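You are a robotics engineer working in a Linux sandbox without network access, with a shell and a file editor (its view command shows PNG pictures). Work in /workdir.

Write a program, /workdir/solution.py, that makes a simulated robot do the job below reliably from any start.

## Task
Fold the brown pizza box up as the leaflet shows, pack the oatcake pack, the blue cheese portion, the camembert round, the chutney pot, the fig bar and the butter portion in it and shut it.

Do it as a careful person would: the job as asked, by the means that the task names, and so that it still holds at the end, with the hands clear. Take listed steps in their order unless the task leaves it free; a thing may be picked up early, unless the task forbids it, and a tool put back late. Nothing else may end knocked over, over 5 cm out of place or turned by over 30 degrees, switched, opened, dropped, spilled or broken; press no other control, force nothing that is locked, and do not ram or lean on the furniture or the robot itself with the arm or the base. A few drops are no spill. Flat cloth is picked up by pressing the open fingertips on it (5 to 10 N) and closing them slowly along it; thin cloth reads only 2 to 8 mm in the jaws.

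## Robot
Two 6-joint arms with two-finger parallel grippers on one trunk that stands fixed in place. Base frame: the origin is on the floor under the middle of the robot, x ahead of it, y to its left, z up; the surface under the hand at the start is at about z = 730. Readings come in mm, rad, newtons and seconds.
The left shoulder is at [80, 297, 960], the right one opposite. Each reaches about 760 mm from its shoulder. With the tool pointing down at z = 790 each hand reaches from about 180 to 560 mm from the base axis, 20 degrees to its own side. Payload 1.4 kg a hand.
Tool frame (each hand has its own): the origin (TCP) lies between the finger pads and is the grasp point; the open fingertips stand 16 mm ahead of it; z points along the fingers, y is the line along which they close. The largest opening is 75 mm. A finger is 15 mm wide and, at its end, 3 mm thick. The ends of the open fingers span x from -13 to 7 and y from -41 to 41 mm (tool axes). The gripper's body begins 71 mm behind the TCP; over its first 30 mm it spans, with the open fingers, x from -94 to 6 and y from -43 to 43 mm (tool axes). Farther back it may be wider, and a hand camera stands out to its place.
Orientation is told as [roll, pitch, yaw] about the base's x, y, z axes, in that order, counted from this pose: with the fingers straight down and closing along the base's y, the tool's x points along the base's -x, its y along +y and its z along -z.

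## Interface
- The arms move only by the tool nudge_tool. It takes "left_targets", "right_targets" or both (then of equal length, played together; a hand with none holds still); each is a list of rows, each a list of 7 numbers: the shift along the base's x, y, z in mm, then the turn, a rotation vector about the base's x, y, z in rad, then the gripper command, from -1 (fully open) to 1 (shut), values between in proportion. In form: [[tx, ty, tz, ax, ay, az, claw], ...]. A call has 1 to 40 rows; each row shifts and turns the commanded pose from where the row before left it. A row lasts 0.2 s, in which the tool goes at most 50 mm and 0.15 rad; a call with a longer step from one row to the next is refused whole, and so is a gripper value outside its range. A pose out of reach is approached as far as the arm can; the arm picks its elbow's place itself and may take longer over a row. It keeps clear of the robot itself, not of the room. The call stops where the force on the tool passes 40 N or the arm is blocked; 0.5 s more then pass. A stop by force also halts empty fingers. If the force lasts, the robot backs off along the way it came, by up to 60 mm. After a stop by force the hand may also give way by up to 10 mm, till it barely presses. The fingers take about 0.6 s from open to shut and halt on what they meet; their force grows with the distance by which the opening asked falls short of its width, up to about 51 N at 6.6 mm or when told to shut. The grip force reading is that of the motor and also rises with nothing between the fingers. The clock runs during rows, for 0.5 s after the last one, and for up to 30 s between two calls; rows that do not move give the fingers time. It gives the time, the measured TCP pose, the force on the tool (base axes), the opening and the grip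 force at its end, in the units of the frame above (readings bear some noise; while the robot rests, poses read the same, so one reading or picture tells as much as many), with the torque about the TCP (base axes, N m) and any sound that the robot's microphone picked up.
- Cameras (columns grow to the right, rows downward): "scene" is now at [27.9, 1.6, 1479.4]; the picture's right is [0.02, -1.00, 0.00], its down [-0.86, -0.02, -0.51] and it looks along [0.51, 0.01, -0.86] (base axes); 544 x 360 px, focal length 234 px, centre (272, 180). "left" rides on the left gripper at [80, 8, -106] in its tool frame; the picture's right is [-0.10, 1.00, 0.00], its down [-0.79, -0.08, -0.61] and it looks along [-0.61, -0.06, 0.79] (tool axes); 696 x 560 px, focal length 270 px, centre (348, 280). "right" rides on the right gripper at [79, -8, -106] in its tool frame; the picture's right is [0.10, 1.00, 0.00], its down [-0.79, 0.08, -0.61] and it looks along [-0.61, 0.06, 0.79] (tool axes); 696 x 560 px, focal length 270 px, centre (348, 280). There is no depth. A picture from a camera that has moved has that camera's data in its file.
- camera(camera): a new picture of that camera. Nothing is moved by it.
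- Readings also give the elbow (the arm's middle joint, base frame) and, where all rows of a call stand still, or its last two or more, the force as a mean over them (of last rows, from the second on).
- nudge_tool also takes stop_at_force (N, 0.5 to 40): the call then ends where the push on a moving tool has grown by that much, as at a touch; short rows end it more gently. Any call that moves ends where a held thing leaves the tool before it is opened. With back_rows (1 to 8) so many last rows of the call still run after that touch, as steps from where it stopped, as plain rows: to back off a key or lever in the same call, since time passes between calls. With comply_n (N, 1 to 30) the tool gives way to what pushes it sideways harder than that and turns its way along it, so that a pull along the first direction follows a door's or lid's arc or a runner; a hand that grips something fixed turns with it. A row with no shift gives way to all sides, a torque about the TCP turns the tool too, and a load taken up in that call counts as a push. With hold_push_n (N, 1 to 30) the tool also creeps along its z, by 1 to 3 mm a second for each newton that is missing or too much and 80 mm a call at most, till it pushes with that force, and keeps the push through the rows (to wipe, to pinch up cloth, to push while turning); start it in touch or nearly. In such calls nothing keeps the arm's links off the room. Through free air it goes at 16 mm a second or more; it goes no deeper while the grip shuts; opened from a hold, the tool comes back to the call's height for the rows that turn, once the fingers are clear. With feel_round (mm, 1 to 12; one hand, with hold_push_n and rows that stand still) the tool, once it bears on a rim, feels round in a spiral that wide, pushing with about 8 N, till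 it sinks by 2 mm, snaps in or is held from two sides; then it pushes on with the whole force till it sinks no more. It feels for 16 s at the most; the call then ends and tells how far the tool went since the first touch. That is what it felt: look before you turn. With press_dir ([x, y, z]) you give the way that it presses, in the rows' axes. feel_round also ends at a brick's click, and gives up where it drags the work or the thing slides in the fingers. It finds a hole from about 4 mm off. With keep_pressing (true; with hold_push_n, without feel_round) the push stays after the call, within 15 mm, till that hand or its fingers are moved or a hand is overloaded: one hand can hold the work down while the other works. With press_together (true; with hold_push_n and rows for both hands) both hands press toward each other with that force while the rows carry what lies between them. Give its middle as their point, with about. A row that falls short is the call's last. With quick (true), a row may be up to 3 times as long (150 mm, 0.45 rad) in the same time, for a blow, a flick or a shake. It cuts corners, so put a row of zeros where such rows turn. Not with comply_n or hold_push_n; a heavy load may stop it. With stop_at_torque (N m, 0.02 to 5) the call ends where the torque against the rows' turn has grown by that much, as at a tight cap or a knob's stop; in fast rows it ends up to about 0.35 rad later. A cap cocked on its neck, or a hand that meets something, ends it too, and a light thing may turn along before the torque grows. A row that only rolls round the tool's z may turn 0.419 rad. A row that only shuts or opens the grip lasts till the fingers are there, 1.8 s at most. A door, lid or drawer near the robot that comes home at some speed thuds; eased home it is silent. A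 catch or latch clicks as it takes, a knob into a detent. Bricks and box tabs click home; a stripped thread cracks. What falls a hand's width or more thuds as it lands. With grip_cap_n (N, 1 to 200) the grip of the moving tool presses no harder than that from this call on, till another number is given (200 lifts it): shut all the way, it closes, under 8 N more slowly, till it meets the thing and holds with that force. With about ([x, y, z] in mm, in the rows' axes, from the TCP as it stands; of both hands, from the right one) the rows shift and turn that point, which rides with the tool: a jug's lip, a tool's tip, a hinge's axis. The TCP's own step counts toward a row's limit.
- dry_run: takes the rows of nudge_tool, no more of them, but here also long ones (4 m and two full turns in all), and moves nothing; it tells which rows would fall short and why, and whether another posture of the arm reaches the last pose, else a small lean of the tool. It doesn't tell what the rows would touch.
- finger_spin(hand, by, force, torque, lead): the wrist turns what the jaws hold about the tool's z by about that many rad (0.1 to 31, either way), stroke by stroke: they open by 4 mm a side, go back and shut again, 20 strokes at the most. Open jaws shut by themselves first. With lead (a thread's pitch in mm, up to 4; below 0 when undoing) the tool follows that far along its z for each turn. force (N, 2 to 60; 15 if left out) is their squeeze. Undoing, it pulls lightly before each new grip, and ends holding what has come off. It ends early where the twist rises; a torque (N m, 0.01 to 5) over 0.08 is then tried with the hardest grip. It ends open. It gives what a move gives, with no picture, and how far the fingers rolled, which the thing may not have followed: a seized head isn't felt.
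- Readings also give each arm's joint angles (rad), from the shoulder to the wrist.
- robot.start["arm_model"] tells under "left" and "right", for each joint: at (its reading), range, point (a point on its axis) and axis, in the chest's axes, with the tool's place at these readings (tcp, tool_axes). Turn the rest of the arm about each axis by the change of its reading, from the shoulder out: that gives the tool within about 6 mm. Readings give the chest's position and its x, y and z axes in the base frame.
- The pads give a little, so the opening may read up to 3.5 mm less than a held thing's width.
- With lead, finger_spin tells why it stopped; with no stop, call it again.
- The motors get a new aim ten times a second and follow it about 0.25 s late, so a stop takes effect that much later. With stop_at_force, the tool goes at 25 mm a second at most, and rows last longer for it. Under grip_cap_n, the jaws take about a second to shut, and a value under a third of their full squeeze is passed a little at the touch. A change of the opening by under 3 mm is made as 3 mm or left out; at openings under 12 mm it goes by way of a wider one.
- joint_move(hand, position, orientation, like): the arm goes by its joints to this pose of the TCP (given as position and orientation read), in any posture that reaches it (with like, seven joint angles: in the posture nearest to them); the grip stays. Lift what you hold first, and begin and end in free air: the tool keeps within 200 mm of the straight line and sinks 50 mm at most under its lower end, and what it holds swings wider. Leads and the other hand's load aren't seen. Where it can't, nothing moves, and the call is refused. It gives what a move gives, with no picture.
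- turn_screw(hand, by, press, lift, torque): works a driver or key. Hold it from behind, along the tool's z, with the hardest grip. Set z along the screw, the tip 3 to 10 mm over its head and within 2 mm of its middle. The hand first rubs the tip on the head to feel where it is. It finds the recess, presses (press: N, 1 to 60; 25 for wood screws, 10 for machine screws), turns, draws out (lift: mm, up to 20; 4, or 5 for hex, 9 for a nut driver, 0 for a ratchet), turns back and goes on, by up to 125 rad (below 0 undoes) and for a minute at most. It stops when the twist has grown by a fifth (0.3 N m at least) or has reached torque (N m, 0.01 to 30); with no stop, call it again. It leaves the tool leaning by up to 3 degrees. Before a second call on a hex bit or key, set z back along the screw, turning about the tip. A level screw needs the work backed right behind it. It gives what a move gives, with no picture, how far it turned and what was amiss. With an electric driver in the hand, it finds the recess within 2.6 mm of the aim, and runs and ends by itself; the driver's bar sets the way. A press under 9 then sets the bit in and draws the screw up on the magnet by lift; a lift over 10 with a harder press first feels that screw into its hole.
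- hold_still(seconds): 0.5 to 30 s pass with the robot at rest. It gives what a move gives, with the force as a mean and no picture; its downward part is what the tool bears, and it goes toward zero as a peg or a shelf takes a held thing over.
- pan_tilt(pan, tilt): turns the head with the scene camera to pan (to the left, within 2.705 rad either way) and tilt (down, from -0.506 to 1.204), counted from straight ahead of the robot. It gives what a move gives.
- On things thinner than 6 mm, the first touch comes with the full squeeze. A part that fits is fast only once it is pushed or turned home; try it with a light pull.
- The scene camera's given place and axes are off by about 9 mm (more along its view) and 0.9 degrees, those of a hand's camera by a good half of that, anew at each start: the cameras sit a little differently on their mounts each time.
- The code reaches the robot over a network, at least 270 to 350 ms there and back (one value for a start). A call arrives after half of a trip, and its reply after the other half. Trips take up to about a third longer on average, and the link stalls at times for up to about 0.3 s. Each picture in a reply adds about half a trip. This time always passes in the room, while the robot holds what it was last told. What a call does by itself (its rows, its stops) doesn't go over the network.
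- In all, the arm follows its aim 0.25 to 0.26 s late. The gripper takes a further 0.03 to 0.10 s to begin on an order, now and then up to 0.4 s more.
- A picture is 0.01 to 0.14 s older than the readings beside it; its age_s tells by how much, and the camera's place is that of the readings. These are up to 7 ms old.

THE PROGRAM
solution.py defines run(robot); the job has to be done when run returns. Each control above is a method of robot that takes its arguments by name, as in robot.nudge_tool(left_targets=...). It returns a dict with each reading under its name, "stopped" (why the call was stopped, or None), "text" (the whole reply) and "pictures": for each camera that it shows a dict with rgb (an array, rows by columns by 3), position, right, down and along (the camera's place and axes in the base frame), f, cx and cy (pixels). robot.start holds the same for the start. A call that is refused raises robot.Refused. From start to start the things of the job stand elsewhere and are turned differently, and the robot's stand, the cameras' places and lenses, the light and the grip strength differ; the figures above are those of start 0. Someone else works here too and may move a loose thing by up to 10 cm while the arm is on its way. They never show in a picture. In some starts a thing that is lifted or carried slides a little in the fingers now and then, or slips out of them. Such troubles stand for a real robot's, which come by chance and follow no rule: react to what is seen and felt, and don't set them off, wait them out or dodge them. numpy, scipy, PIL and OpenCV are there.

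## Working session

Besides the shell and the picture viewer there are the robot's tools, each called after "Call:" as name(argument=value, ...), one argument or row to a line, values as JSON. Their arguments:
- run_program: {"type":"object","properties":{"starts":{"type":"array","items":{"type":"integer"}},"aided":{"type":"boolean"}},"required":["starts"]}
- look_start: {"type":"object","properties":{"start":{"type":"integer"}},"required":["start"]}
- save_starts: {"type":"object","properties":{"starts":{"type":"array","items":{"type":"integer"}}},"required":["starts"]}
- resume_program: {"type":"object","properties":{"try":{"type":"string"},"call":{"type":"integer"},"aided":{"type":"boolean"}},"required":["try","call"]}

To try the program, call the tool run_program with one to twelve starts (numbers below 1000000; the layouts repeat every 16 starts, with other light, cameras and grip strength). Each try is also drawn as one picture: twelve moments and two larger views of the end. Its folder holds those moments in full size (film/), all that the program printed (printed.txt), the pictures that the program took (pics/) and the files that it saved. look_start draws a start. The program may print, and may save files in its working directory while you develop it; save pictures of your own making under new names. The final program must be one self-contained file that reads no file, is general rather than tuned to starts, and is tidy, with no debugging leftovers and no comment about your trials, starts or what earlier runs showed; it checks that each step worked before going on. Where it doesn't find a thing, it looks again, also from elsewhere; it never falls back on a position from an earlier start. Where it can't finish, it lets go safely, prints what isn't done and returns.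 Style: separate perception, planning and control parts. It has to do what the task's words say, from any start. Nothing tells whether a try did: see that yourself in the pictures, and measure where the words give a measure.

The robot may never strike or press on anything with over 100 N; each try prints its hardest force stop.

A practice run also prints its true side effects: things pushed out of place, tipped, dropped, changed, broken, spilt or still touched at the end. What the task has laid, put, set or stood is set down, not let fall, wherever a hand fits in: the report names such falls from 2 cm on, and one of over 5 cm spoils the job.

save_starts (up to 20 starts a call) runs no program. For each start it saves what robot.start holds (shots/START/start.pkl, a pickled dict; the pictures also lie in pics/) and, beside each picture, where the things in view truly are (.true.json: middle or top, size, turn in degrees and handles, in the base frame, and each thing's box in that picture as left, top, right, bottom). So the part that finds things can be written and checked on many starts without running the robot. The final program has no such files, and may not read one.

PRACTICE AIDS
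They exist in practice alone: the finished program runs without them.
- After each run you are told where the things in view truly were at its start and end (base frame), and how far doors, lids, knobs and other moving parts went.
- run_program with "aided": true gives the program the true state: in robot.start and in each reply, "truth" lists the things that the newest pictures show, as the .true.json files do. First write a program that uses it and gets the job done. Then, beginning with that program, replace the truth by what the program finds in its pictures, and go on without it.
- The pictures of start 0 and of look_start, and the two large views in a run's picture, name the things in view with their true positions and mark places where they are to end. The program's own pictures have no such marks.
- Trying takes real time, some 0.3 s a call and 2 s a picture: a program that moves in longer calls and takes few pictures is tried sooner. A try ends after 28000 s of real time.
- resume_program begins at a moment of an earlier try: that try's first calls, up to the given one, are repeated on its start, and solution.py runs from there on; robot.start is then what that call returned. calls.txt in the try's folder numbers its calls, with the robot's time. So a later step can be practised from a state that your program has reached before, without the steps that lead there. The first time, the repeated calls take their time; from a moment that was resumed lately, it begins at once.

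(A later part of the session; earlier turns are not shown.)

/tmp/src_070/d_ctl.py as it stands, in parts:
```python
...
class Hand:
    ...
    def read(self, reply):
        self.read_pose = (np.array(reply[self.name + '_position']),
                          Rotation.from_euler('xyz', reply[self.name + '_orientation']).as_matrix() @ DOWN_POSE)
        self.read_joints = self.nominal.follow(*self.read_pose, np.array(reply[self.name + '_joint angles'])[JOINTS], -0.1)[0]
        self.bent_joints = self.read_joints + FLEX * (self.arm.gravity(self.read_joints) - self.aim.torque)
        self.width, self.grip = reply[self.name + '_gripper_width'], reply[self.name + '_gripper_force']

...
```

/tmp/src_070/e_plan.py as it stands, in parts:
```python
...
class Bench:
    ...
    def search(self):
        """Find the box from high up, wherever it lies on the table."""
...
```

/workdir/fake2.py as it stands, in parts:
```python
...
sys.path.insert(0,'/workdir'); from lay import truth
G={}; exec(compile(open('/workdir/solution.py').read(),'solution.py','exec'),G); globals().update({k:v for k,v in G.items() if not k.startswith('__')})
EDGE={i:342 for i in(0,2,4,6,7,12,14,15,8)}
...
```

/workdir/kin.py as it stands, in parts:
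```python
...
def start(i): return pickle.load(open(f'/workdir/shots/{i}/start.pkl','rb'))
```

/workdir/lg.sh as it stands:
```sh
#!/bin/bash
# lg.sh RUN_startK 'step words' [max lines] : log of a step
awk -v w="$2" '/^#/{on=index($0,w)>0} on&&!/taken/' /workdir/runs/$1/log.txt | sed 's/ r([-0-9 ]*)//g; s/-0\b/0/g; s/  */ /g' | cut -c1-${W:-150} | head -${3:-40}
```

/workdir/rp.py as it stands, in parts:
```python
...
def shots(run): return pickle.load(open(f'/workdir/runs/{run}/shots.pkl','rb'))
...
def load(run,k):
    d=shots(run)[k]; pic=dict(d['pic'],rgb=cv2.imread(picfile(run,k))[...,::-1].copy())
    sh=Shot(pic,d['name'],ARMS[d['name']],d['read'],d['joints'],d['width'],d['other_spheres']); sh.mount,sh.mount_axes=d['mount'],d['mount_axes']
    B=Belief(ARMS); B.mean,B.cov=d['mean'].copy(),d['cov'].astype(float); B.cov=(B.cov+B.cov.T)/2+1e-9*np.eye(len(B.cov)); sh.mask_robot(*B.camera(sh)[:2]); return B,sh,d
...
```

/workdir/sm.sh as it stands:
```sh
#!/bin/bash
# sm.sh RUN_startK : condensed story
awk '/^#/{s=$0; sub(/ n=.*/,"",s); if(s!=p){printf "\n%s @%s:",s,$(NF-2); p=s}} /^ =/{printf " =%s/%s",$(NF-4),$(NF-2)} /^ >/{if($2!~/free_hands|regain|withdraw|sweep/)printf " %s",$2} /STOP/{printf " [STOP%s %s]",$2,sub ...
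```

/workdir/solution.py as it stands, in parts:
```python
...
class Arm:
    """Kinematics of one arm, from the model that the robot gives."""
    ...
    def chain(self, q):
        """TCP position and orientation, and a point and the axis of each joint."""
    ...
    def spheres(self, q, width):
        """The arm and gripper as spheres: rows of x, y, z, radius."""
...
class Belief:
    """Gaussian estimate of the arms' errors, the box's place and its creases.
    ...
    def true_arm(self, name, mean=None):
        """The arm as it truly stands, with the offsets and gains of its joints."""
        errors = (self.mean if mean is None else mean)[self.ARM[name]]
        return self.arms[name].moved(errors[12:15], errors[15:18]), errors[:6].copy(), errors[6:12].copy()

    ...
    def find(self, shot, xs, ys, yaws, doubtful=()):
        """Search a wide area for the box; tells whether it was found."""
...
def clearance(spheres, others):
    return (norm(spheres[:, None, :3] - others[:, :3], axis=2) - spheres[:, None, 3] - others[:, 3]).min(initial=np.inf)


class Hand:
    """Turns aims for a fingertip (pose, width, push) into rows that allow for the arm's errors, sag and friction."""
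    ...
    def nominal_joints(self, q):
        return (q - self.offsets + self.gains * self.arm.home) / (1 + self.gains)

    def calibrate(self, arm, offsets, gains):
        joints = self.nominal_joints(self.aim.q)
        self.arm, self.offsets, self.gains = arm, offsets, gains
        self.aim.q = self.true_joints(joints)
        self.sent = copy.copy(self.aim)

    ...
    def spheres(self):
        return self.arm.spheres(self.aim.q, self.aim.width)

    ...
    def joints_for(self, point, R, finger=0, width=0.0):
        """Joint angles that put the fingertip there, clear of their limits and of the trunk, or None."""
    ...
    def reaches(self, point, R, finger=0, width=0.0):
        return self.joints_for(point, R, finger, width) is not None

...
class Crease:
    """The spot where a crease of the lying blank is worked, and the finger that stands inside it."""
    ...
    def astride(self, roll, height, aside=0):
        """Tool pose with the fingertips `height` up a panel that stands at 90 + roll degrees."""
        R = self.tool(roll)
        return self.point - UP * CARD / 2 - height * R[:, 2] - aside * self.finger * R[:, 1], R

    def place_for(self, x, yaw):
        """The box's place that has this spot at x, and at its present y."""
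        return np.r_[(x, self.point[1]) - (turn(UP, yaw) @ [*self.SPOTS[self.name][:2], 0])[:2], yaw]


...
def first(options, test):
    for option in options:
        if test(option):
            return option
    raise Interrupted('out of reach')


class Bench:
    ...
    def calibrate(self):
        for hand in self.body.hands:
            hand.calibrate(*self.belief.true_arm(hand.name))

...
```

View /workdir/runs/071_start200/film.png

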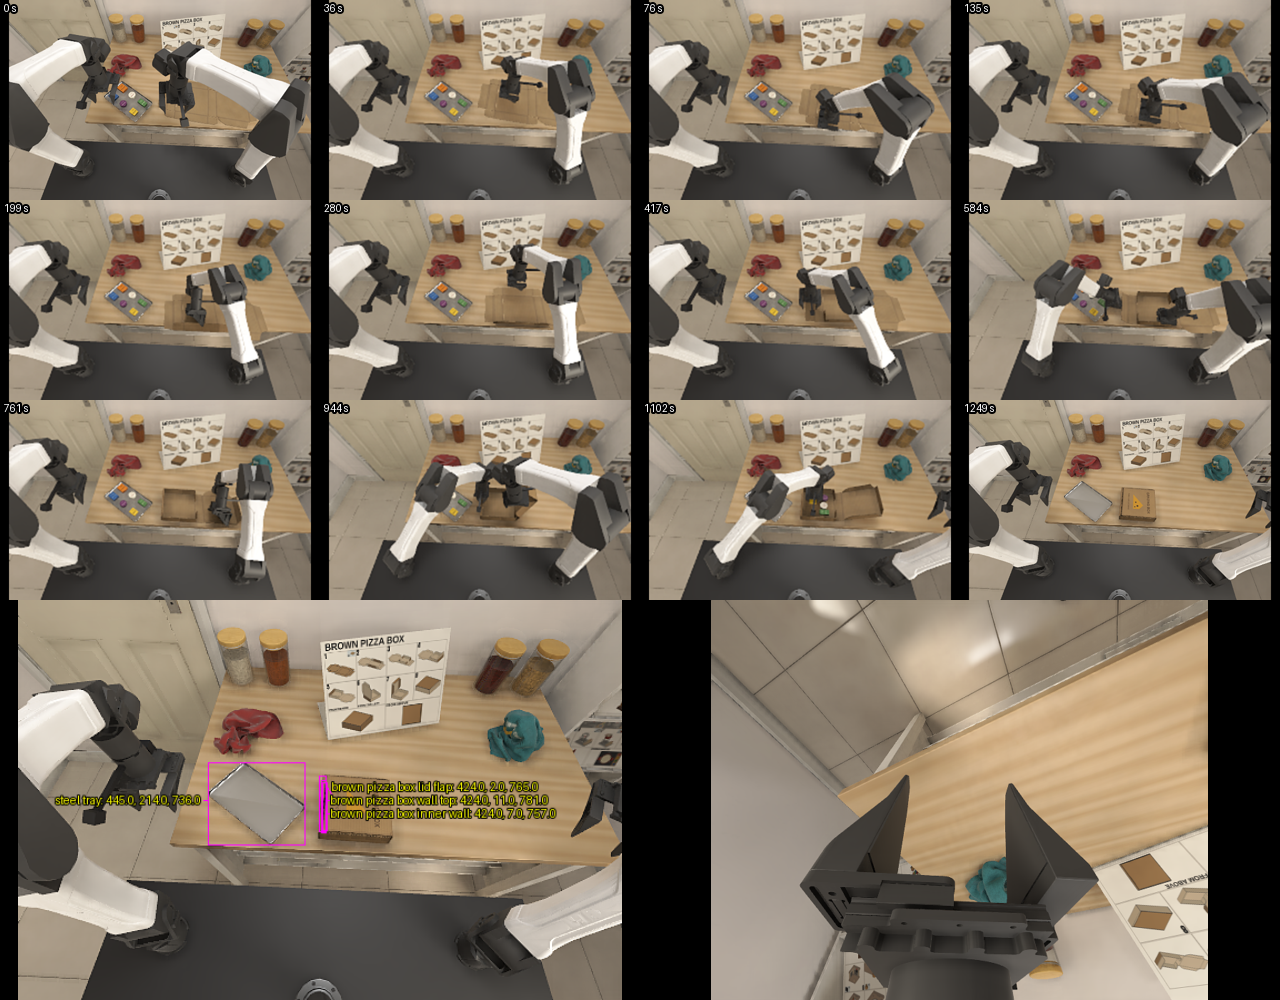

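```bash
cd /workdir; cat > /tmp/ends.py <<'E'
import sys,glob,json,numpy as np,cv2
run=sys.argv[1]; dirs=sorted(glob.glob(f'/workdir/runs/{run}_start*'))
A=[];B=[]
for d in dirs:
    ps=sorted(glob.glob(d+'/pics/*_left.png')); name=d.split('start')[1]
    pick=None
    for p in ps[::-1]:
        j=json.load(open(p[:-3]+'json')); j=j.get('camera',j)
        al=np.array(j['along']); pos=np.array(j['position'])
        im=cv2.imread(p); h,s,v=cv2.split(cv2.cvtColor(im,cv2.COLOR_BGR2HSV))
        if al[2]<-0.6 and ((h>40)&(h<70)&(s>90)).sum()>60 and ((h>135)&(h<165)&(s>70)).sum()>60: pick=p;break
    im=cv2.imread(pick); h,s,v=cv2.split(cv2.cvtColor(im,cv2.COLOR_BGR2HSV))
    ys,xs=np.nonzero(((h>135)&(h<165)&(s>70)&(v>40))|((h>45)&(h<65)&(s>90)&(v>40)))
    cx,cy=int(np.median(xs)),int(np.median(ys)); x0=np.clip(cx-170,0,696-340); y0=np.clip(cy-140,0,560-280)
    t=cv2.resize(im[y0:y0+280,x0:x0+340],(320,264)); cv2.putText(t,name+' '+pick[-12:-9],(4,16),0,.55,(0,255,255),2); A.append(t)
    t=cv2.resize(cv2.imread(ps[-1])[:400,100:600],(320,256)); cv2.putText(t,name,(4,16),0,.55,(0,255,255),2); B.append(t)
for T,n in((A,'a'),(B,'b')):
    while len(T)%4: T.append(np.zeros_like(T[0]))
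    cv2.imwrite(f'/tmp/end_{n}.png',np.vstack([np.hstack(T[i:i+4]) for i in range(0,len(T),4)]))
E
python3 /tmp/ends.py 071
```

```text
(no output)
```

View /tmp/end_a.png

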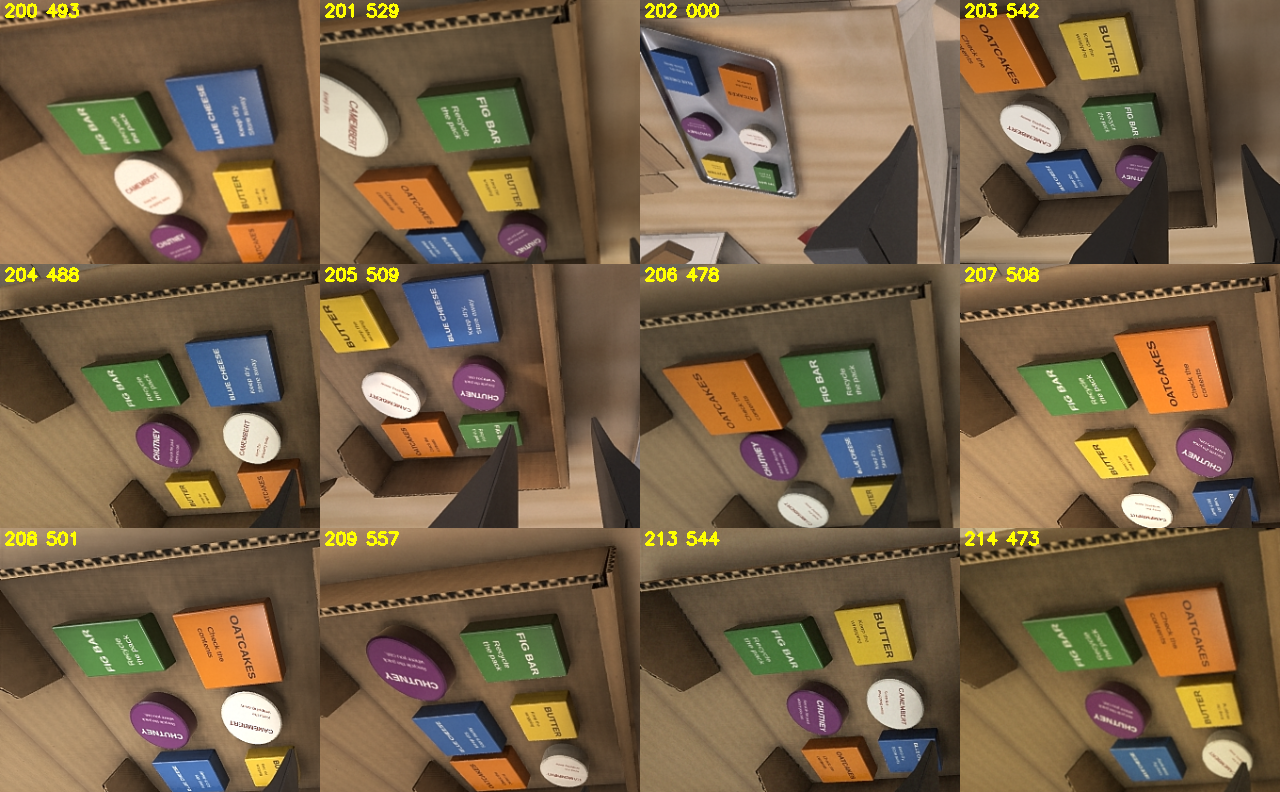

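View /tmp/end_b.png

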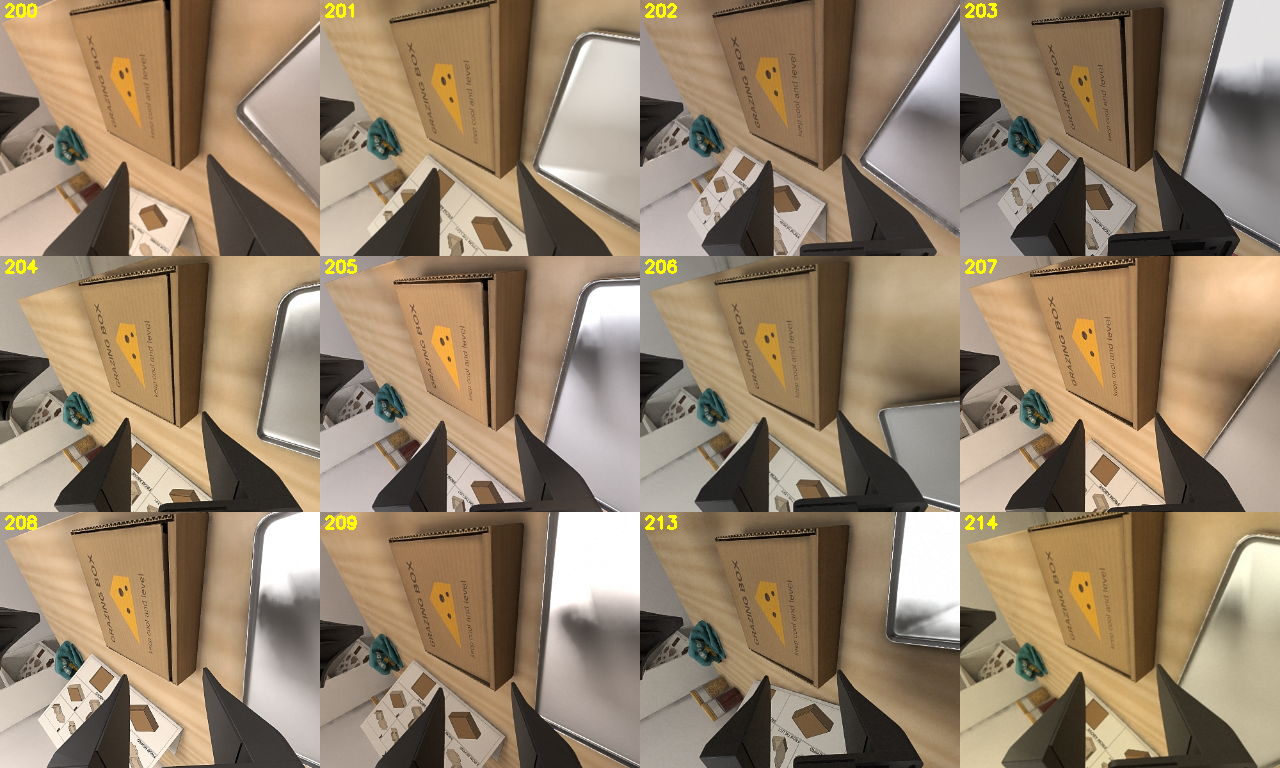

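```bash
cd /workdir; ls runs/071_start202/pics/*png | tail -6; python3 - <<'E'
import glob,cv2,numpy as np
ps=sorted(glob.glob('/workdir/runs/071_start202/pics/*_left.png'))[-4:]
T=[cv2.resize(cv2.imread(p),(400,322)) for p in ps]
for t,p in zip(T,ps): cv2.putText(t,p[-12:-9],(4,16),0,.55,(0,255,255),2)
cv2.imwrite('/tmp/v.png',np.hstack(T[:3]))
E
for k in 154 155 156 157 158 159 160 161 162 163 164 167; do echo "$k $(grep -E '^ =' runs/070_start$k/log.txt | tail -1 | cut -c1-200)"; done; cat /tmp/tk.sh
```

```text
runs/071_start202/pics/528_left.png
runs/071_start202/pics/533_left.png
runs/071_start202/pics/540_left.png
runs/071_start202/pics/543_left.png
runs/071_start202/pics/556_left.png
runs/071_start202/pics/567_left.png
154  = shut True tucked True
155  = shut True tucked True
156  = shut True tucked True
157  = shut True tucked True
158  = shut True tucked True
159  = shut True tucked True
160  = shut True tucked True
161  = shut True tucked True
162  = shut True tucked True
163  = shut True tucked True
164  = shut True tucked True
167  = shut True tucked True
for r in "$@"; do echo "== $r"; awk '/ = lid/{l=$3} /> tuck_flap/{on=1;prev=""} on&&/L\(.*R\(/{print l,"|",prev,"|",$0; on=0} on{prev=$3" "$4" "$5" "$6" "$7" "$8}' runs/$r/log.txt | sed 's/ r([^)]*)//g; s/ w[0-9]* g[0-9]*//g; s/ [0-9]* [0-9]*s / /; s/  */ /g' | cut -c1-150; done
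```

View /tmp/v.png

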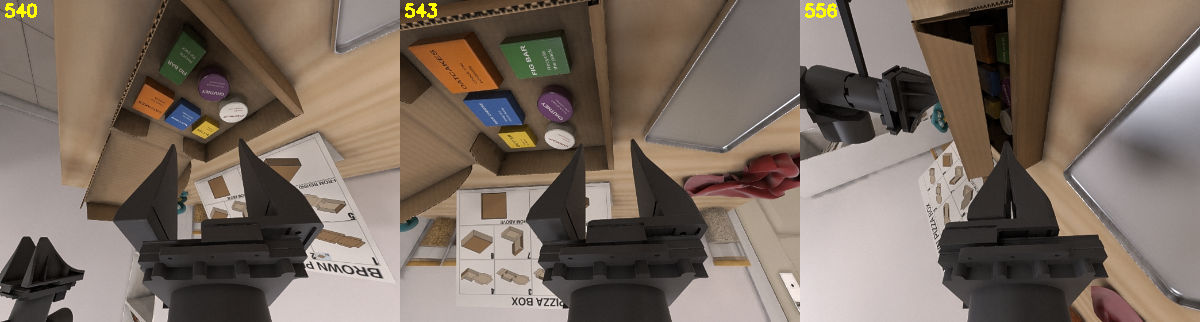

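```bash
cd /workdir; W=230 ./lg.sh 070_start155 "shut" 60 | tail -32 | cut -c1-230; cat dev.py | head -70 | cut -c1-220
```

```text
 416 1101s R(-11 -31 93) e(-6 -2 -6) f(0 0 -4) w0 g39 | back=90 lid=58 [422 -93 -1]
 417 1103s R(-11 -46 75) e(-6 -5 -7) f(0 -1 -3) w0 g40 | lid=67 [422 -93 -1]
 418 1105s L(-2 134 85) e(-2 -1 -5) f(-1 2 2) w0 g35 | NBE=90 [422 -93 -1]
 419 1107s | [422 -93 -1]
 = lid 68.7 (true 68.5)
 > tuck_flap 69 0
 421 1109s L(-2 113 95) e(-2 -2 -4) f(1 0 0) w0 g35 | [422 -93 -1]
 422 1110s L(5 112 104) e(5 -3 5) f(0 1 0) w0 g35 | [422 -93 -1]
 423 1111s L(4 114 103) e(4 -1 4) f(0 1 0) w0 g35 | [422 -93 -1]
 424 1114s L(-1 91 99) e(-1 1 0) f(1 -2 0) w0 g35 | flap=81 [422 -93 -1]
 425 1119s L(-5 79 49) e(-5 -3 -8) f(0 0 2) w0 g34 R(-11 -35 58) e(-6 6 -1) f(1 3 -13) w0 g40 | lid=84 flap=137 [422 -93 -1]
 426 1121s L(0 126 57) e(0 1 -7) f(-1 1 1) w0 g35 | back=88 lid=94 flap=88 [419 -85 -2]
 = tucked True
 427 1122s R(-15 -32 50) e(-10 9 -5) f(0 2 -20) w0 g39 | [419 -85 -2]
 428 1153s | [419 -85 -2]
 429 1157s L(1 161 128) e(1 1 -2) f(0 0 -1) w60 g0 R(-4 -92 142) e(1 -1 -3) f(-2 -1 4) w0 g39 | flap=86 [419 -85 -2]
 430 1163s | [419 -85 -2]
 431 1164s | [419 -85 -2]
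 432 look67 l ok 0.78/53 (418 -85 -2) err(-1 0 0) rim+4 | [419 -85 -2]
 = band 0
 = shut True tucked True
 > free_hands
 > withdraw left
 433 1168s L(-6 174 154) e(0 1 -5) f(0 1 2) w75 g0 | FBE=89 [419 -85 -2]
 > withdraw right
 434 1173s R(-19 -113 176) e(-2 -2 -4) f(-1 -1 3) w75 g0 | [419 -85 -2]
 435 1176s L(-135 453 202) e(0 3 2) f(0 0 -1) w75 g0 | [419 -85 -2]
 436 1179s R(-134 -480 201) e(-3 0 1) f(0 0 0) w75 g0 | [419 -85 -2]
 > search
 437 1182s R(-33 -183 257) e(-1 3 2) f(0 0 -2) w60 g0 | [419 -85 -2]
 438 1184s | [419 -85 -2]
 439 look68 r ok 0.90/131 (418 -85 -2) err(-1 0 0) FBE-4 | [419 -85 -2]


# ------------------------------------------------------------------ development harness (not part of the program)
import os, pickle, time, functools, traceback
TN={'right side':'near side','left side':'far side','right front ear':'near front ear','left front ear':'far front ear','right back ear':'near back ear','left back ear':'far back ear','front wall':'front','wall top':'rim
SH={n:''.join(w[0] for w in n.split()).upper() if ' ' in n else n for n in NAMES}
ints=lambda v:' '.join(f'{x:.0f}' for x in v)
class Dev:
    def __init__(s,robot):
        s.robot=robot; s.start=robot.start; s.Refused=robot.Refused; s.n=0; s.t=0; s.A={n:0. for n in NAMES}; s.shown=dict(s.A); s.box=None; s.live=set(); s.tilt=0; s.T={}; s.f=open('log.txt','w'); s.shots=[]; s.points={
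    def log(s,*a): print(*a,file=s.f,flush=True)
    def note(s,r):
        s.t=r.get('time_s',s.t)
        if r.get('truth'): s.live={TN.get(t['name'].replace('brown pizza box ','')) for t in r['truth']}
        for t in r.get('truth') or []:
            n=t['name'].replace('brown pizza box ',''); s.T[t['name']]=t
            if n in TN: s.A[TN[n]]=t['now']
            if t['name']=='brown pizza box': s.box=np.r_[t['centre'][:2],t['yaw']%360-180]; s.tilt=t['tilt']
    def truth(s):
        if s.box is None: return ''
        ch=[n for n in NAMES if abs(s.A[n]-s.shown[n])>1.9]; s.shown.update({n:s.A[n] for n in ch})
        return '| '+' '.join(f'{SH[n]}={s.A[n]:.0f}' for n in ch)+f' [{ints(s.box)}{" t%d"%s.tilt if s.tilt else ""}]'
    def __getattr__(s,k):
        def call(**kw):
            s.n+=1
            try: r=getattr(s.robot,k)(**kw)
            except s.Refused as e: s.log('  REFUSED',k,e); raise
            s.note(r); s.last=(k,kw)
            if r.get('stopped'): s.log('  STOP',s.n,r['stopped'][:130])
            for key,v in r.items():
                if key not in('stopped','text','time_s','chest position','chest axes','head pan, tilt','truth','pictures','arm_model','taken') and not key.startswith(('left_','right_')) and 'joints allow' not in key and 
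            return r
        return call
def felt(h):
    p,R,P,A=h.arm.chain(h.q); J=cross(A,h.tip(h.aim.finger)[0]-P)/1000; w=1/(FRICTION*STIFFNESS)
    return np.linalg.lstsq(J*w[:,None],STIFFNESS*(h.aim.plain+h.aim.lead*.5-h.read_joints)*w,rcond=None)[0]
def wrap(cls,name,before=None,after=None):
    f=getattr(cls,name)
    @functools.wraps(f)
    def g(self,*a,**k):
        if before: before(self,*a,**k)
        try: r=f(self,*a,**k)
        except Interrupted as e:
            if not hasattr(e,'said'): e.said=1; D.log('  INTERRUPTED',name,str(e)[:60],[f'{t.name}:{t.lineno}' for t in traceback.extract_tb(e.__traceback__) if t.name!='g'][-4:])
            raise
        if after: after(self,r,*a,**k)
        return r
    setattr(cls,name,g)
def on_take(b,r,reply):
    k,kw=D.last; F=D.bench.frame; out=[]
    for h in b.hands:
        if h.name+'_targets' in kw or k=='hold_still' and h.aim.squeeze:
            (t,R),(g,Rg)=h.tip(h.aim.finger),h.aimed_tip(h.aim.finger)
            out.append(f"{h.name[0].upper()}({ints(F.local(t))}) e({ints((t-g)@F.R)}) r({ints(deg(turn_between(Rg,R))@F.R)}) f({ints(felt(h)@F.R)}) w{h.width:.0f} g{h.grip:.0f}")
    D.log(f'  {D.n} {D.t:.0f}s',*out,D.truth())
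def on_shoot(b,shot,hand,*a):
    B=D.bench.belief; d={k:v for k,v in shot.__dict__.items() if k in('name','joints','mount','mount_axes','width','other_spheres')}
    d.update(n=D.n,pic={k:v for k,v in shot.picture.items() if k!='rgb'},mean=B.mean.copy(),cov=B.cov.astype('f4'),doubts=dict(D.bench.doubts),box=D.box,A=dict(D.A),read=hand.read_joints,foods={f.name:D.T.get(f.name) for
def on_accept(B,ok,score,mean,cov,found):
    e='' if D.box is None else f'err({ints(mean[B.PLACE]-D.box)}) '+' '.join(f'{SH[n]}{a-D.A[n]:+.0f}' for n,a in zip(NAMES,mean[B.ANGLES]) if abs(a-D.A[n])>3.5 and n in D.live and n not in riders(D.bench.doubts))
    D.shots[-1].update(after=mean.copy(),ok=ok,score=score,found=found)
    D.log(f'  {D.n} look{len(D.shots)-1} {D.shots[-1]["name"][0]} {"ok" if ok else "REJECT"} {found:.2f}/{score:.0f} ({ints(mean[B.PLACE])})',e,D.truth())
def on_seek(f,r,shot,camera,spots):
    t=D.T.get(f.name); e='' if t is None or r[0] is None else ints(np.r_[r[0][:2]-t['centre'][:2],0 if f.round else (r[0][2]-t['yaw'])%180-90])
    D.log(f'    {f.name[:7]} {r[1]:.2f} at({"" if r[0] is None else ints(r[0])}) err({e})')
def snapshot():
    b=D.bench; keep=lambda o,skip:{k:v for k,v in o.__dict__.items() if k not in skip}
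    return pickle.dumps(dict(belief=(b.belief.mean,b.belief.cov),checks=b.belief.mount_checks,hands=[keep(h,('arm','nominal')) for h in b.body.hands],foods=[(f.place,f.floor) for f in b.foods],site=b.site and b.site.__di
        folder=keep(D.folder,('bench','body','belief','left','right')),packed=[f.name for f in D.packer.packed],dev=(D.A,D.box,D.T)))
def restore(S):
```

```bash
cd /workdir; python3 - <<'E'
import pickle,glob,re
for d in sorted(glob.glob('runs/0[67]*_start*'))[-46:]:
    try: S=pickle.load(open(d+'/shots.pkl','rb'))
    except Exception as e: continue
    L=open(d+'/log.txt').read()
    if 'shut True' not in L: continue
    i=L.rfind('= tucked True'); seg=L[i:].split('\n')[1:9]
    r=[re.search(r'R\(([^)]*)\) e\([^)]*\) r\([^)]*\) f\(([^)]*)\)',l) for l in seg[:1]]
    A=S[-1]['A']; B=S[-2]['A']
    print(d[5:], 'back %.1f lid %.1f sum %.1f flap %.1f rim %.1f nw %.1f fw %.1f'%(A['back'],A['lid'],A['back']+A['lid'],A['flap'],A['rim'],A['near wing'],A['far wing']),'| before %.1f'%(B['back']+B['lid']), [x.groups() for x in r if x], re.findall(r'= band (\d+)',L))
E
```

```text
064_start136 back 87.3 lid 91.8 sum 179.1 flap 87.7 rim 84.4 nw 89.9 fw 88.5 | before 179.1 [('-13 -35 50', '-0 2 -19')] ['7']
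067_start142 back 88.6 lid 93.4 sum 182.0 flap 86.6 rim 85.2 nw 90.2 fw 88.5 | before 182.0 [('-13 -30 51', '0 1 -19')] ['0']
067_start143 back 88.2 lid 93.8 sum 182.0 flap 86.1 rim 86.4 nw 89.5 fw 89.4 | before 180.3 [('-12 -31 51', '0 2 -19')] ['3']
067_start145 back 87.5 lid 94.2 sum 181.7 flap 85.5 rim 82.2 nw 89.2 fw 87.9 | before 181.7 [('-19 -27 50', '-0 1 -18')] ['0']
067_start146 back 87.9 lid 94.1 sum 182.0 flap 85.7 rim 83.1 nw 89.4 fw 88.2 | before 181.3 [('-13 -34 51', '1 3 -21')] ['0']
067_start147 back 87.5 lid 94.5 sum 182.0 flap 85.3 rim 85.4 nw 88.9 fw 89.6 | before 182.0 [('-14 -32 49', '-0 1 -18')] ['0']
067_start148 back 87.3 lid 91.5 sum 178.8 flap 87.9 rim 80.9 nw 88.1 fw 90.4 | before 178.8 [('-12 -34 51', '0 3 -20')] ['7']
067_start149 back 87.3 lid 91.7 sum 179.0 flap 87.8 rim 88.5 nw 89.1 fw 88.2 | before 179.0 [('-10 -34 51', '1 3 -21')] ['7']
067_start150 back 87.5 lid 94.3 sum 181.8 flap 85.5 rim 83.0 nw 89.8 fw 89.6 | before 181.9 [('-16 -28 50', '1 2 -21')] ['0']
067_start152 back 89.0 lid 93.0 sum 182.0 flap 87.1 rim 81.9 nw 89.9 fw 87.9 | before 182.0 [('-11 -32 51', '0 2 -19')] ['0']
070_start154 back 87.5 lid 94.3 sum 181.8 flap 85.5 rim 80.9 nw 87.9 fw 89.2 | before 181.7 [('-17 -20 53', '-0 0 -20')] ['0']
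070_start155 back 87.7 lid 94.3 sum 182.0 flap 85.5 rim 82.6 nw 89.7 fw 90.0 | before 182.0 [('-15 -32 50', '0 2 -20')] ['0']
070_start156 back 87.5 lid 93.9 sum 181.4 flap 85.9 rim 82.5 nw 89.4 fw 89.4 | before 181.4 [('-13 -30 51', '0 1 -18')] ['0']
070_start157 back 87.8 lid 94.2 sum 182.0 flap 85.6 rim 81.4 nw 89.7 fw 89.4 | before 182.0 [('-13 -33 50', '1 2 -21')] ['0']
070_start158 back 87.5 lid 94.3 sum 181.8 flap 85.5 rim 83.7 nw 87.9 fw 89.3 | before 181.5 [('-14 -29 51', '0 1 -18')] ['0']
070_start159 back 88.2 lid 93.8 sum 182.0 flap 86.1 rim 81.4 nw 89.9 fw 89.2 | before 182.0 [('-14 -29 52', '0 1 -19')] ['0']
070_start160 back 87.4 lid 92.3 sum 179.7 flap 87.3 rim 85.8 nw 89.9 fw 88.8 | before 179.7 [('-15 -34 51', '0 2 -19')] ['5']
070_start161 back 87.5 lid 94.1 sum 181.6 flap 85.6 rim 83.3 nw 90.3 fw 88.3 | before 181.0 [('-18 -28 50', '-0 1 -18')] ['0']
070_start162 back 88.5 lid 93.5 sum 182.0 flap 86.5 rim 82.7 nw 90.5 fw 90.0 | before 182.0 [('-14 -30 52', '-0 1 -17')] ['0']
070_start163 back 87.4 lid 92.9 sum 180.3 flap 86.7 rim 83.7 nw 89.2 fw 89.5 | before 180.3 [('-13 -34 50', '0 2 -20')] ['3']
070_start164 back 87.7 lid 94.3 sum 182.0 flap 85.5 rim 80.8 nw 90.0 fw 89.3 | before 182.0 [('-13 -34 49', '0 2 -20')] ['0']
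070_start167 back 87.4 lid 93.1 sum 180.5 flap 86.6 rim 85.0 nw 90.1 fw 88.7 | before 179.5 [('-12 -32 51', '0 2 -20')] ['3']
```

```bash
cd /workdir; grep -h "STOP" runs/070_start*/log.txt | sed 's/STOP [0-9]* //; s/[0-9.]* mm//g' | cut -c1-125 | sort | uniq -c | sort -rn | head -14; echo; for k in 154 155 156 159 161 167; do W=700 ./sm.sh 070_start$k | grep -E "wing"; done; grep -h -A0 "blocked" runs/071_start20[1-6]/calls.txt | cut -c1-200 | head -5; grep -h "force" runs/071_start*/calls.txt | cut -c1-160 | head
```

```text
     11   stopped in row 14 (right hand): the arm was blocked (hand on something outside); the commanded pose is now the measured one
      7   stopped in row 11 (right hand): the arm was blocked (hand on something outside); the commanded pose is now the measured one
      6   stopped in row 4 (left hand): the held thing left the tool; the commanded pose is now the measured one
      4   stopped in row 6 (left hand): the held thing left the tool; the commanded pose is now the measured one
      3   stopped in row 3 (left hand): the held thing left the tool; the commanded pose is now the measured one
      1   stopped in row 7 (right hand): the arm was blocked; the commanded pose is now the measured one
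      1   stopped in row 7 (left hand): the held thing left the tool; the commanded pose is now the measured one
      1   stopped in row 6 (right hand): the held thing left the tool; the commanded pose is now the measured one
      1   stopped in row 4 (right hand): the force on the tool passed its limit at 40 N (the readings are from after the stop); the c
      1   stopped in row 3 (right hand): the held thing left the tool; the commanded pose is now the measured one
      1   stopped in row 23 (left hand): the arm was blocked; the commanded pose is now the measured one
      1   stopped in row 2 (right hand): the held thing left the tool; the commanded pose is now the measured one
      1   stopped in row 2 (right hand): the force on the tool passed its limit at 40 N (the readings are from after the stop); the c
      1   stopped in row 14 (right hand): the force on the tool passed its limit at 40 N (the readings are from after the stop); the 

# fold the near wing @n=336: =0/0 lift =28/12 roll_up =36/25 bend_over =85/87
# fold the far wing @n=369: =0/0 carry grip_side =0/0 lift [STOP381 the arm was blocked (h] =6/6 lift [STOP390 the arm was blocked (h] =7/8 lift [STOP399 the arm was blocked (h] =18/16 roll_up [STOP409 the arm was blocked (h] =36/34 bend_over =83/85 bend_over =92/90
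# fold the near wing @n=228: =-0/1 lift [STOP236 the force on the tool ] =1/1 lift =20/9 roll_up =40/29 bend_over [265 the right forearm leant on something, up to 6 N ] [266 the right forearm leant on something, up to 8 N ] [267 the right forearm leant on something, up to 9 N ] =91/91
# fold the far wing @n=270: =0/-0 lift =14/10 carry grip_side =14/10 roll_up =33/30 bend_over =93/90
# fold the near wing @n=221: =-0/0 lift =12/13 roll_up =22/29 roll_up =41/39 bend_over =89/90
# fold the far wing @n=265: =0/0 lift [STOP273 the arm was blocked (h] =10/11 carry grip_side =11/11 lift =17/14 roll_up =37/37 bend_over =93/90
# fold the near wing @n=250: =-0/1 lift =13/14 roll_up =38/24 bend_over =90/91
# fold the far wing @n=281: =-0/0 lift [STOP289 the arm was blocked (h] =10/11 carry grip_side =10/11 lift [STOP304 the arm was blocked (h] =19/16 roll_up [STOP314 the arm was blocked (h] =39/38 bend_over =93/90
# fold the near wing @n=271: =-0/0 lift =14/14 roll_up =36/31 bend_over =87/91
# fold the far wing @n=303: =0/0 lift =11/11 carry grip_side =11/11 roll_up =27/25 bend_over =91/88
# fold the near wing @n=228: =-0/1 lift =13/14 roll_up =36/28 bend_over =90/91
# fold the far wing @n=259: =-0/0 lift [STOP266 the arm was blocked (h] =9/11 carry grip_side =9/11 lift =17/13 roll_up =36/34 bend_over =92/89awk: cmd. line:1: (FILENAME=/workdir/runs/070_start154/log.txt FNR=806) fatal: attempt to access field -1
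awk: cmd. line:1: (FILENAME=/workdir/runs/070_start155/log.txt FNR=580) fatal: attempt to access field -1
awk: cmd. line:1: (FILENAME=/workdir/runs/070_start156/log.txt FNR=625) fatal: attempt to access field -1
awk: cmd. line:1: (FILENAME=/workdir/runs/070_start159/log.txt FNR=661) fatal: attempt to access field -1
awk: cmd. line:1: (FILENAME=/workdir/runs/070_start161/log.txt FNR=627) fatal: attempt to access field -1
awk: cmd. line:1: (FILENAME=/workdir/runs/070_start167/log.txt FNR=656) fatal: attempt to access field -1
```

```bash
cd /workdir; grep -E -A9 "^  (37[6-9]|38[0-2]) " runs/070_start154/log.txt | head -14 | cut -c1-190; echo ...; grep -E "^  (26[6-9]|27[0-4]) " runs/070_start156/log.txt | cut -c1-190; echo ... ok:; awk '/# fold the far wing/{on=1} on&&/> lift/{p=1} p{print; if(++n>7) exit}' runs/070_start160/log.txt | cut -c1-190; echo ... 155;  grep -E -A1 "^  (23[1-7]) " runs/070_start155/log.txt | cut -c1-190; echo; grep -h -o "EXTRA.*leant.*" runs/070_start*/log.txt | cut -c1-90 | head -20
```

```text
  376 1001s |  [391 -199 -8]
  377 look54 r ok 0.78/64 (386 -201 -8) err(-5 -2 -0)  |  [391 -199 -8]
 = far wing 0 (true 0) over 0
 > lift far wing
  378 1004s R(71 -258 24) e(-1 -1 1) r(-0 0 -0) f(0 0 -0) w69 g0 |  [391 -199 -8]
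  379 1007s R(75 -258 6) e(3 -1 3) r(0 -1 -0) f(-2 0 -21) w69 g0 |  [391 -199 -8]
  380 1009s R(80 -258 5) e(8 -1 2) r(0 -1 -0) f(-8 -0 -20) w51 g5 |  [391 -200 -8]
  STOP 381 stopped in row 14 (right hand): the arm was blocked (hand on something outside); the commanded pose is now the measured one
  381 1013s R(85 -260 8) e(14 -3 5) r(-1 -1 0) f(-2 1 -18) w26 g0 | FW=6 [385 -199 -8]
  INTERRUPTED lift stopped in row 14 (right hand): the arm was blocked (hand on ['lift:1435', 'play:985']
 > free_hands
 > withdraw right
  382 1018s R(74 -258 78) e(-2 0 1) r(0 0 -0) f(-0 0 2) w75 g0 |  [384 -199 -8]
 > regain right
...
  266 702s R(108 -261 77) e(-2 -4 -1) r(-1 0 0) f(0 0 -1) w60 g0 |  [398 -94 0]
  267 703s |  [398 -94 0]
  268 look41 r ok 0.86/72 (394 -94 -0) err(-4 0 -0)  |  [398 -94 0]
  269 707s R(72 -260 25) e(0 -3 2) r(-1 -0 0) f(-0 0 -2) w69 g0 |  [398 -94 0]
  270 708s R(72 -259 24) e(1 -2 1) r(-0 -0 0) f(-0 0 -1) w69 g0 |  [398 -94 0]
  271 711s R(73 -256 4) e(2 1 1) r(0 -0 0) f(-2 -0 -22) w69 g0 |  [398 -94 0]
  272 712s R(79 -257 2) e(7 0 -1) r(0 -1 0) f(-8 0 -19) w52 g8 |  [398 -95 0]
  273 717s R(79 -257 8) e(8 0 5) r(-0 -0 0) f(-1 -0 -19) w35 g0 | FW=11 [383 -94 0]
  274 720s R(73 -257 77) e(-2 -1 -0) r(-0 0 -0) f(-0 0 1) w74 g0 |  [382 -93 -1]
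... ok:
 > lift far wing
  265 713s R(73 -260 23) e(1 -3 -0) r(-1 0 -0) f(-0 -0 -3) w69 g0 |  [394 -95 1]
  266 714s R(71 -258 20) e(-1 -1 -3) r(-1 0 -0) f(-0 -0 -2) w69 g0 |  [394 -95 1]
  267 717s R(75 -257 1) e(4 0 -2) r(0 -1 -0) f(-2 -0 -21) w68 g0 |  [394 -95 1]
  268 719s R(79 -256 -0) e(7 1 -3) r(0 -1 -0) f(-8 0 -19) w50 g7 |  [392 -95 1]
  269 723s R(70 -256 2) e(-2 1 -1) r(-0 1 -0) f(-1 -1 -21) w42 g1 | FW=23 [378 -94 1]
  270 726s R(84 -258 76) e(12 -1 1) r(-0 -3 0) f(-2 0 1) w74 g0 | FW=9 [378 -95 1]
# fold the far wing n=270 t=726 cpu=19
... 155
  231 look36 r ok 0.80/45 (419 -92 -0) err(-4 1 -0)  |  [423 -93 0]
 = near wing -0 (true 1) over 0
--
  232 634s R(-77 -256 20) e(-6 1 -3) r(0 1 0) f(1 -0 -2) w69 g0 |  [423 -93 0]
  233 635s R(-76 -256 20) e(-5 1 -3) r(0 1 0) f(1 -0 -1) w69 g0 |  [423 -93 0]
  234 636s R(-74 -256 21) e(-3 1 -2) r(0 0 0) f(0 -0 -1) w69 g0 |  [423 -93 0]
  235 639s R(-80 -256 2) e(-8 1 -1) r(0 2 0) f(4 -2 -28) w68 g0 |  [423 -93 0]
  STOP 236 stopped in row 2 (right hand): the force on the tool passed its limit at 40 N (the readings are from after the stop); the commande
  236 641s R(-83 -257 3) e(-11 0 -0) r(-0 2 0) f(9 -0 -24) w63 g1 |  [422 -94 -1]
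  INTERRUPTED lift stopped in row 2 (right hand): the force on the tool passed  ['lift:1432', 'play:985']
--
  237 644s R(-119 -257 78) e(-4 -1 1) r(0 1 -0) f(0 1 3) w75 g0 |  [422 -93 0]
 > regain right

EXTRA 265 the right forearm leant on something, up to 6 N 
EXTRA 266 the right forearm leant on something, up to 8 N 
EXTRA 267 the right forearm leant on something, up to 9 N 
```

```bash
cd /workdir; grep -c "leant" runs/0[56]*_start*/log.txt runs/070*/log.txt 2>/dev/null | grep -v ":0" ; grep -h -B1 -A1 "leant" runs/070_start155/log.txt | cut -c1-200; grep -E "^  (25[7-9]|26[0-9]) " runs/070_start155/log.txt | cut -c1-170; head -30 runs/070_start155/log.txt | grep -i -E "site|edge" | cut -c1-200
```

```text
runs/052_start1/log.txt:2
runs/052_start11/log.txt:1
runs/052_start3/log.txt:1
runs/052_start6/log.txt:1
runs/062_start103/log.txt:2
runs/062_start104/log.txt:1
runs/062_start106/log.txt:1
runs/062_start99/log.txt:2
runs/063_start113/log.txt:1
runs/063_start118/log.txt:2
runs/063_start121/log.txt:3
runs/064_start130/log.txt:1
runs/064_start134/log.txt:2
runs/064_start137/log.txt:3
runs/070_start155/log.txt:3
  264 705s R(-78 -258 25) e(16 -1 8) r(-1 -3 1) f(-1 -0 -9) w2 g52 | NW=72 [441 -95 1]
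  EXTRA 265 the right forearm leant on something, up to 6 N 
  265 711s R(-79 -258 13) e(-4 -1 4) r(-0 1 1) f(-1 0 -4) w2 g52 | NW=152 [313 -99 -3]
  EXTRA 266 the right forearm leant on something, up to 8 N 
  266 722s R(-79 -258 13) e(-4 -1 4) r(-0 2 1) f(-2 0 -4) w2 g51 |  [314 -99 -3]
  EXTRA 267 the right forearm leant on something, up to 9 N 
  267 728s R(-85 -261 77) e(3 -4 1) r(-1 -1 0) f(-1 1 3) w40 g0 | NW=91 [391 -92 1]
  257 688s R(-91 -256 5) e(-6 1 2) r(0 1 0) f(-0 0 -13) w36 g13 | NW=60 [423 -93 0]
  258 691s R(-88 -257 74) e(-3 0 -1) r(-0 1 -0) f(1 -0 -2) w68 g0 | NW=29 [423 -93 0]
  259 694s R(-32 -258 75) e(-2 -1 -3) r(-0 0 -0) f(-0 1 1) w60 g0 |  [423 -93 0]
  260 696s |  [423 -93 0]
  261 look39 r ok 0.84/68 (419 -95 -0) err(-4 -2 -0)  |  [423 -93 0]
  262 700s R(-111 -255 46) e(-2 2 -3) r(-0 1 0) f(2 -2 -7) w50 g0 |  [423 -93 0]
  263 701s R(-111 -256 46) e(-2 1 -2) r(-0 0 0) f(2 -1 -5) w50 g0 |  [423 -93 0]
  264 705s R(-78 -258 25) e(16 -1 8) r(-1 -3 1) f(-1 -0 -9) w2 g52 | NW=72 [441 -95 1]
  265 711s R(-79 -258 13) e(-4 -1 4) r(-0 1 1) f(-1 0 -4) w2 g52 | NW=152 [313 -99 -3]
  266 722s R(-79 -258 13) e(-4 -1 4) r(-0 2 1) f(-2 0 -4) w2 g51 |  [314 -99 -3]
  267 728s R(-85 -261 77) e(3 -4 1) r(-1 -1 0) f(-1 1 3) w40 g0 | NW=91 [391 -92 1]
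  268 730s R(-31 -260 76) e(-1 -3 -2) r(-1 -0 0) f(-0 1 1) w60 g0 |  [391 -92 1]
  269 732s |  [391 -92 1]
 site 240 597 64
```

```bash
cd /workdir; for r in 062_start103 062_start104 062_start106 062_start99 063_start113 063_start118 063_start121 064_start130 064_start134 064_start137; do awk -v r=$r '/^#/{s=$0; sub(/ n=.*/,"",s)} /^ >/{o=$2} /leant/{print r,s,o,substr($0,9,70)}' runs/$r/log.txt; done | cut -c1-170; ls runs/070_start155/film; grep -h "leant" runs/071*/calls.txt | head -3; sed -n 260,268p runs/070_start155/calls.txt
```

```text
062_start103 # shut the lid hold_front 381 the left forearm leant on something, up to 8 N 
062_start103 # shut the lid hold_front 382 the left forearm leant on something, up to 8 N 
062_start104 # shut the lid hold_front 350 the left forearm leant on something, up to 4 N 
062_start106 # shut the lid hold_front 409 the left forearm leant on something, up to 8 N 
062_start99 # shut the lid hold_front 387 the left forearm leant on something, up to 7 N 
062_start99 # shut the lid hold_front 388 the left forearm leant on something, up to 6 N 
063_start113 # raise the back wall hold_front 280 the right forearm leant on something, up to 4 N 
063_start118 # raise the back wall regain 312 the right forearm leant on something, up to 4 N 
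063_start118 # raise the back wall regain 313 the right forearm leant on something, up to 5 N 
063_start121 # raise the back wall regain 301 the right forearm leant on something, up to 7 N 
063_start121 # raise the back wall regain 302 the right forearm leant on something, up to 5 N 
063_start121 # raise the back wall regain 303 the left forearm leant on something, up to 4 N 
064_start130 # raise the back wall regain 381 the right forearm leant on something, up to 4 N 
064_start134 # raise the back wall regain 317 the right forearm leant on something, up to 5 N 
064_start134 # raise the back wall regain 318 the right forearm leant on something, up to 5 N 
064_start137 # raise the back wall regain 289 the right forearm leant on something, up to 6 N 
064_start137 # raise the back wall regain 290 the right forearm leant on something, up to 7 N 
064_start137 # raise the back wall regain 291 the left forearm leant on something, up to 6 N 
00_0s.png
01_41s.png
02_81s.png
03_122s.png
04_172s.png
05_270s.png
06_389s.png
07_544s.png
08_749s.png
09_878s.png
10_1026s.png
11_1184s.png
260 695.5 s hold_still
261 695.8 s camera
262 699.6 s nudge_tool
263 700.9 s nudge_tool
264 704.8 s nudge_tool
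265 710.8 s nudge_tool
266 721.6 s hold_still
267 728.1 s nudge_tool
268 730.4 s nudge_tool
```

```bash
cd /workdir; cat > /tmp/lean.py <<'E'
import pickle,numpy as np,glob,re,sys
G={}; exec(open('/workdir/solution.py').read(),G); globals().update(G)
for k in (154,155,156,157,158,159,160,161,162,163,164,167):
    S=pickle.load(open(f'/workdir/runs/070_start{k}/shots.pkl','rb'))
    st=pickle.load(open(f'/workdir/shots/{k%16}/start.pkl','rb'))
    L=open(f'/workdir/runs/070_start{k}/log.txt').read()
    seg=L[L.find('# fold the near wing'):L.find('# fold the far wing')]
    ls=seg[seg.find('> bend_over'):].split('\n')
    l=[x for x in ls if re.search(r'NW=1[3-5]\d',x)][0]
    edge=float(re.search(r'site (\d+)',L)[1])
    h=Hand('right',st); B=Belief({n:Arm(st,n) for n in('left','right')}); B.mean=S[-1]['mean']; h.calibrate(*B.true_arm('right'))
    cr=Crease('near wing',(400,-93,0)); work=cr.place_for(np.clip(edge-55,220,258),-10 if edge>310 else -3); cr=Crease('near wing',work)
    top=first(range(61,20,-1),lambda r:h.reaches(*cr.astride(r+1,15)))
    q=h.joints_for(*cr.astride(top,15)); sp=h.arm.spheres(q,3); p,R,P,A=h.arm.chain(q)
    print(k,edge,top,'q',np.round(h.nominal_joints(q),2),'cam-forearm',round(clearance(sp[19:20],sp[7:14])),'wrist',np.round(P[3]),np.round(sp[14:17,2]-sp[14:17,3]-730),l[l.find('|'):])
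print(h.arm.low,h.arm.high)
E
python3 /tmp/lean.py
```

```text
154 240.0 54 q [-0.05  1.08  1.65  1.47  1.54 -1.61] cam-forearm 114 wrist [ 442. -317.  891.] [79. 43. 69.] | NW=147 [314 -201 -3 t5]
155 240.0 61 q [-0.06  1.16  1.61  1.47  1.53 -1.58] cam-forearm 114 wrist [ 459. -319.  863.] [59. 20. 42.] | NW=152 [313 -99 -3]
156 340.0 53 q [-0.1   1.12  1.51  1.48  1.5  -1.54] cam-forearm 117 wrist [ 480. -339.  895.] [82. 46. 73.] | NW=151 [392 -113 -10 t12]
157 268.0 61 q [-0.06  1.15  1.62  1.47  1.55 -1.53] cam-forearm 114 wrist [ 459. -318.  863.] [59. 20. 42.] | NW=152 [324 -102 -3 t2]
158 342.0 55 q [-0.07  1.14  1.5   1.48  1.53 -1.52] cam-forearm 117 wrist [ 485. -339.  887.] [77. 40. 65.] | NW=148 [398 -109 -10 t5]
159 340.0 51 q [-0.09  1.1   1.52  1.47  1.49 -1.55] cam-forearm 118 wrist [ 474. -338.  902.] [88. 53. 80.] | NW=153 [386 -108 -11 t14]
160 292.0 61 q [-0.04  1.16  1.6   1.43  1.57 -1.61] cam-forearm 115 wrist [ 476. -317.  863.] [59. 20. 42.] | NW=153 [339 -103 -4 t1]
161 242.0 61 q [-0.06  1.12  1.71  1.35  1.57 -1.56] cam-forearm 114 wrist [ 459. -318.  863.] [59. 20. 42.] | NW=152 [319 -193 -3]
162 342.0 55 q [-0.09  1.15  1.49  1.48  1.55 -1.39] cam-forearm 117 wrist [ 485. -340.  887.] [77. 40. 65.] | NW=153 FW=-2 [387 -106 -12 t11]
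163 240.0 60 q [-0.05  1.14  1.62  1.47  1.54 -1.57] cam-forearm 114 wrist [ 457. -318.  867.] [62. 23. 46.] | NW=149 [327 -97 -2]
164 340.0 52 q [-0.11  1.11  1.51  1.48  1.49 -1.5 ] cam-forearm 117 wrist [ 477. -340.  899.] [85. 50. 76.] | NW=153 [390 -107 -11 t14]
167 340.0 55 q [-0.12  1.14  1.5   1.48  1.48 -1.5 ] cam-forearm 116 wrist [ 485. -341.  887.] [77. 40. 65.] | NW=153 FW=-2 [391 -124 -11 t11]
[-2.58309 -1.53589  0.03491 -1.53589  0.03491 -2.05949] [3.01942 2.05949 3.05433 1.53589 3.10669 2.05949]
```

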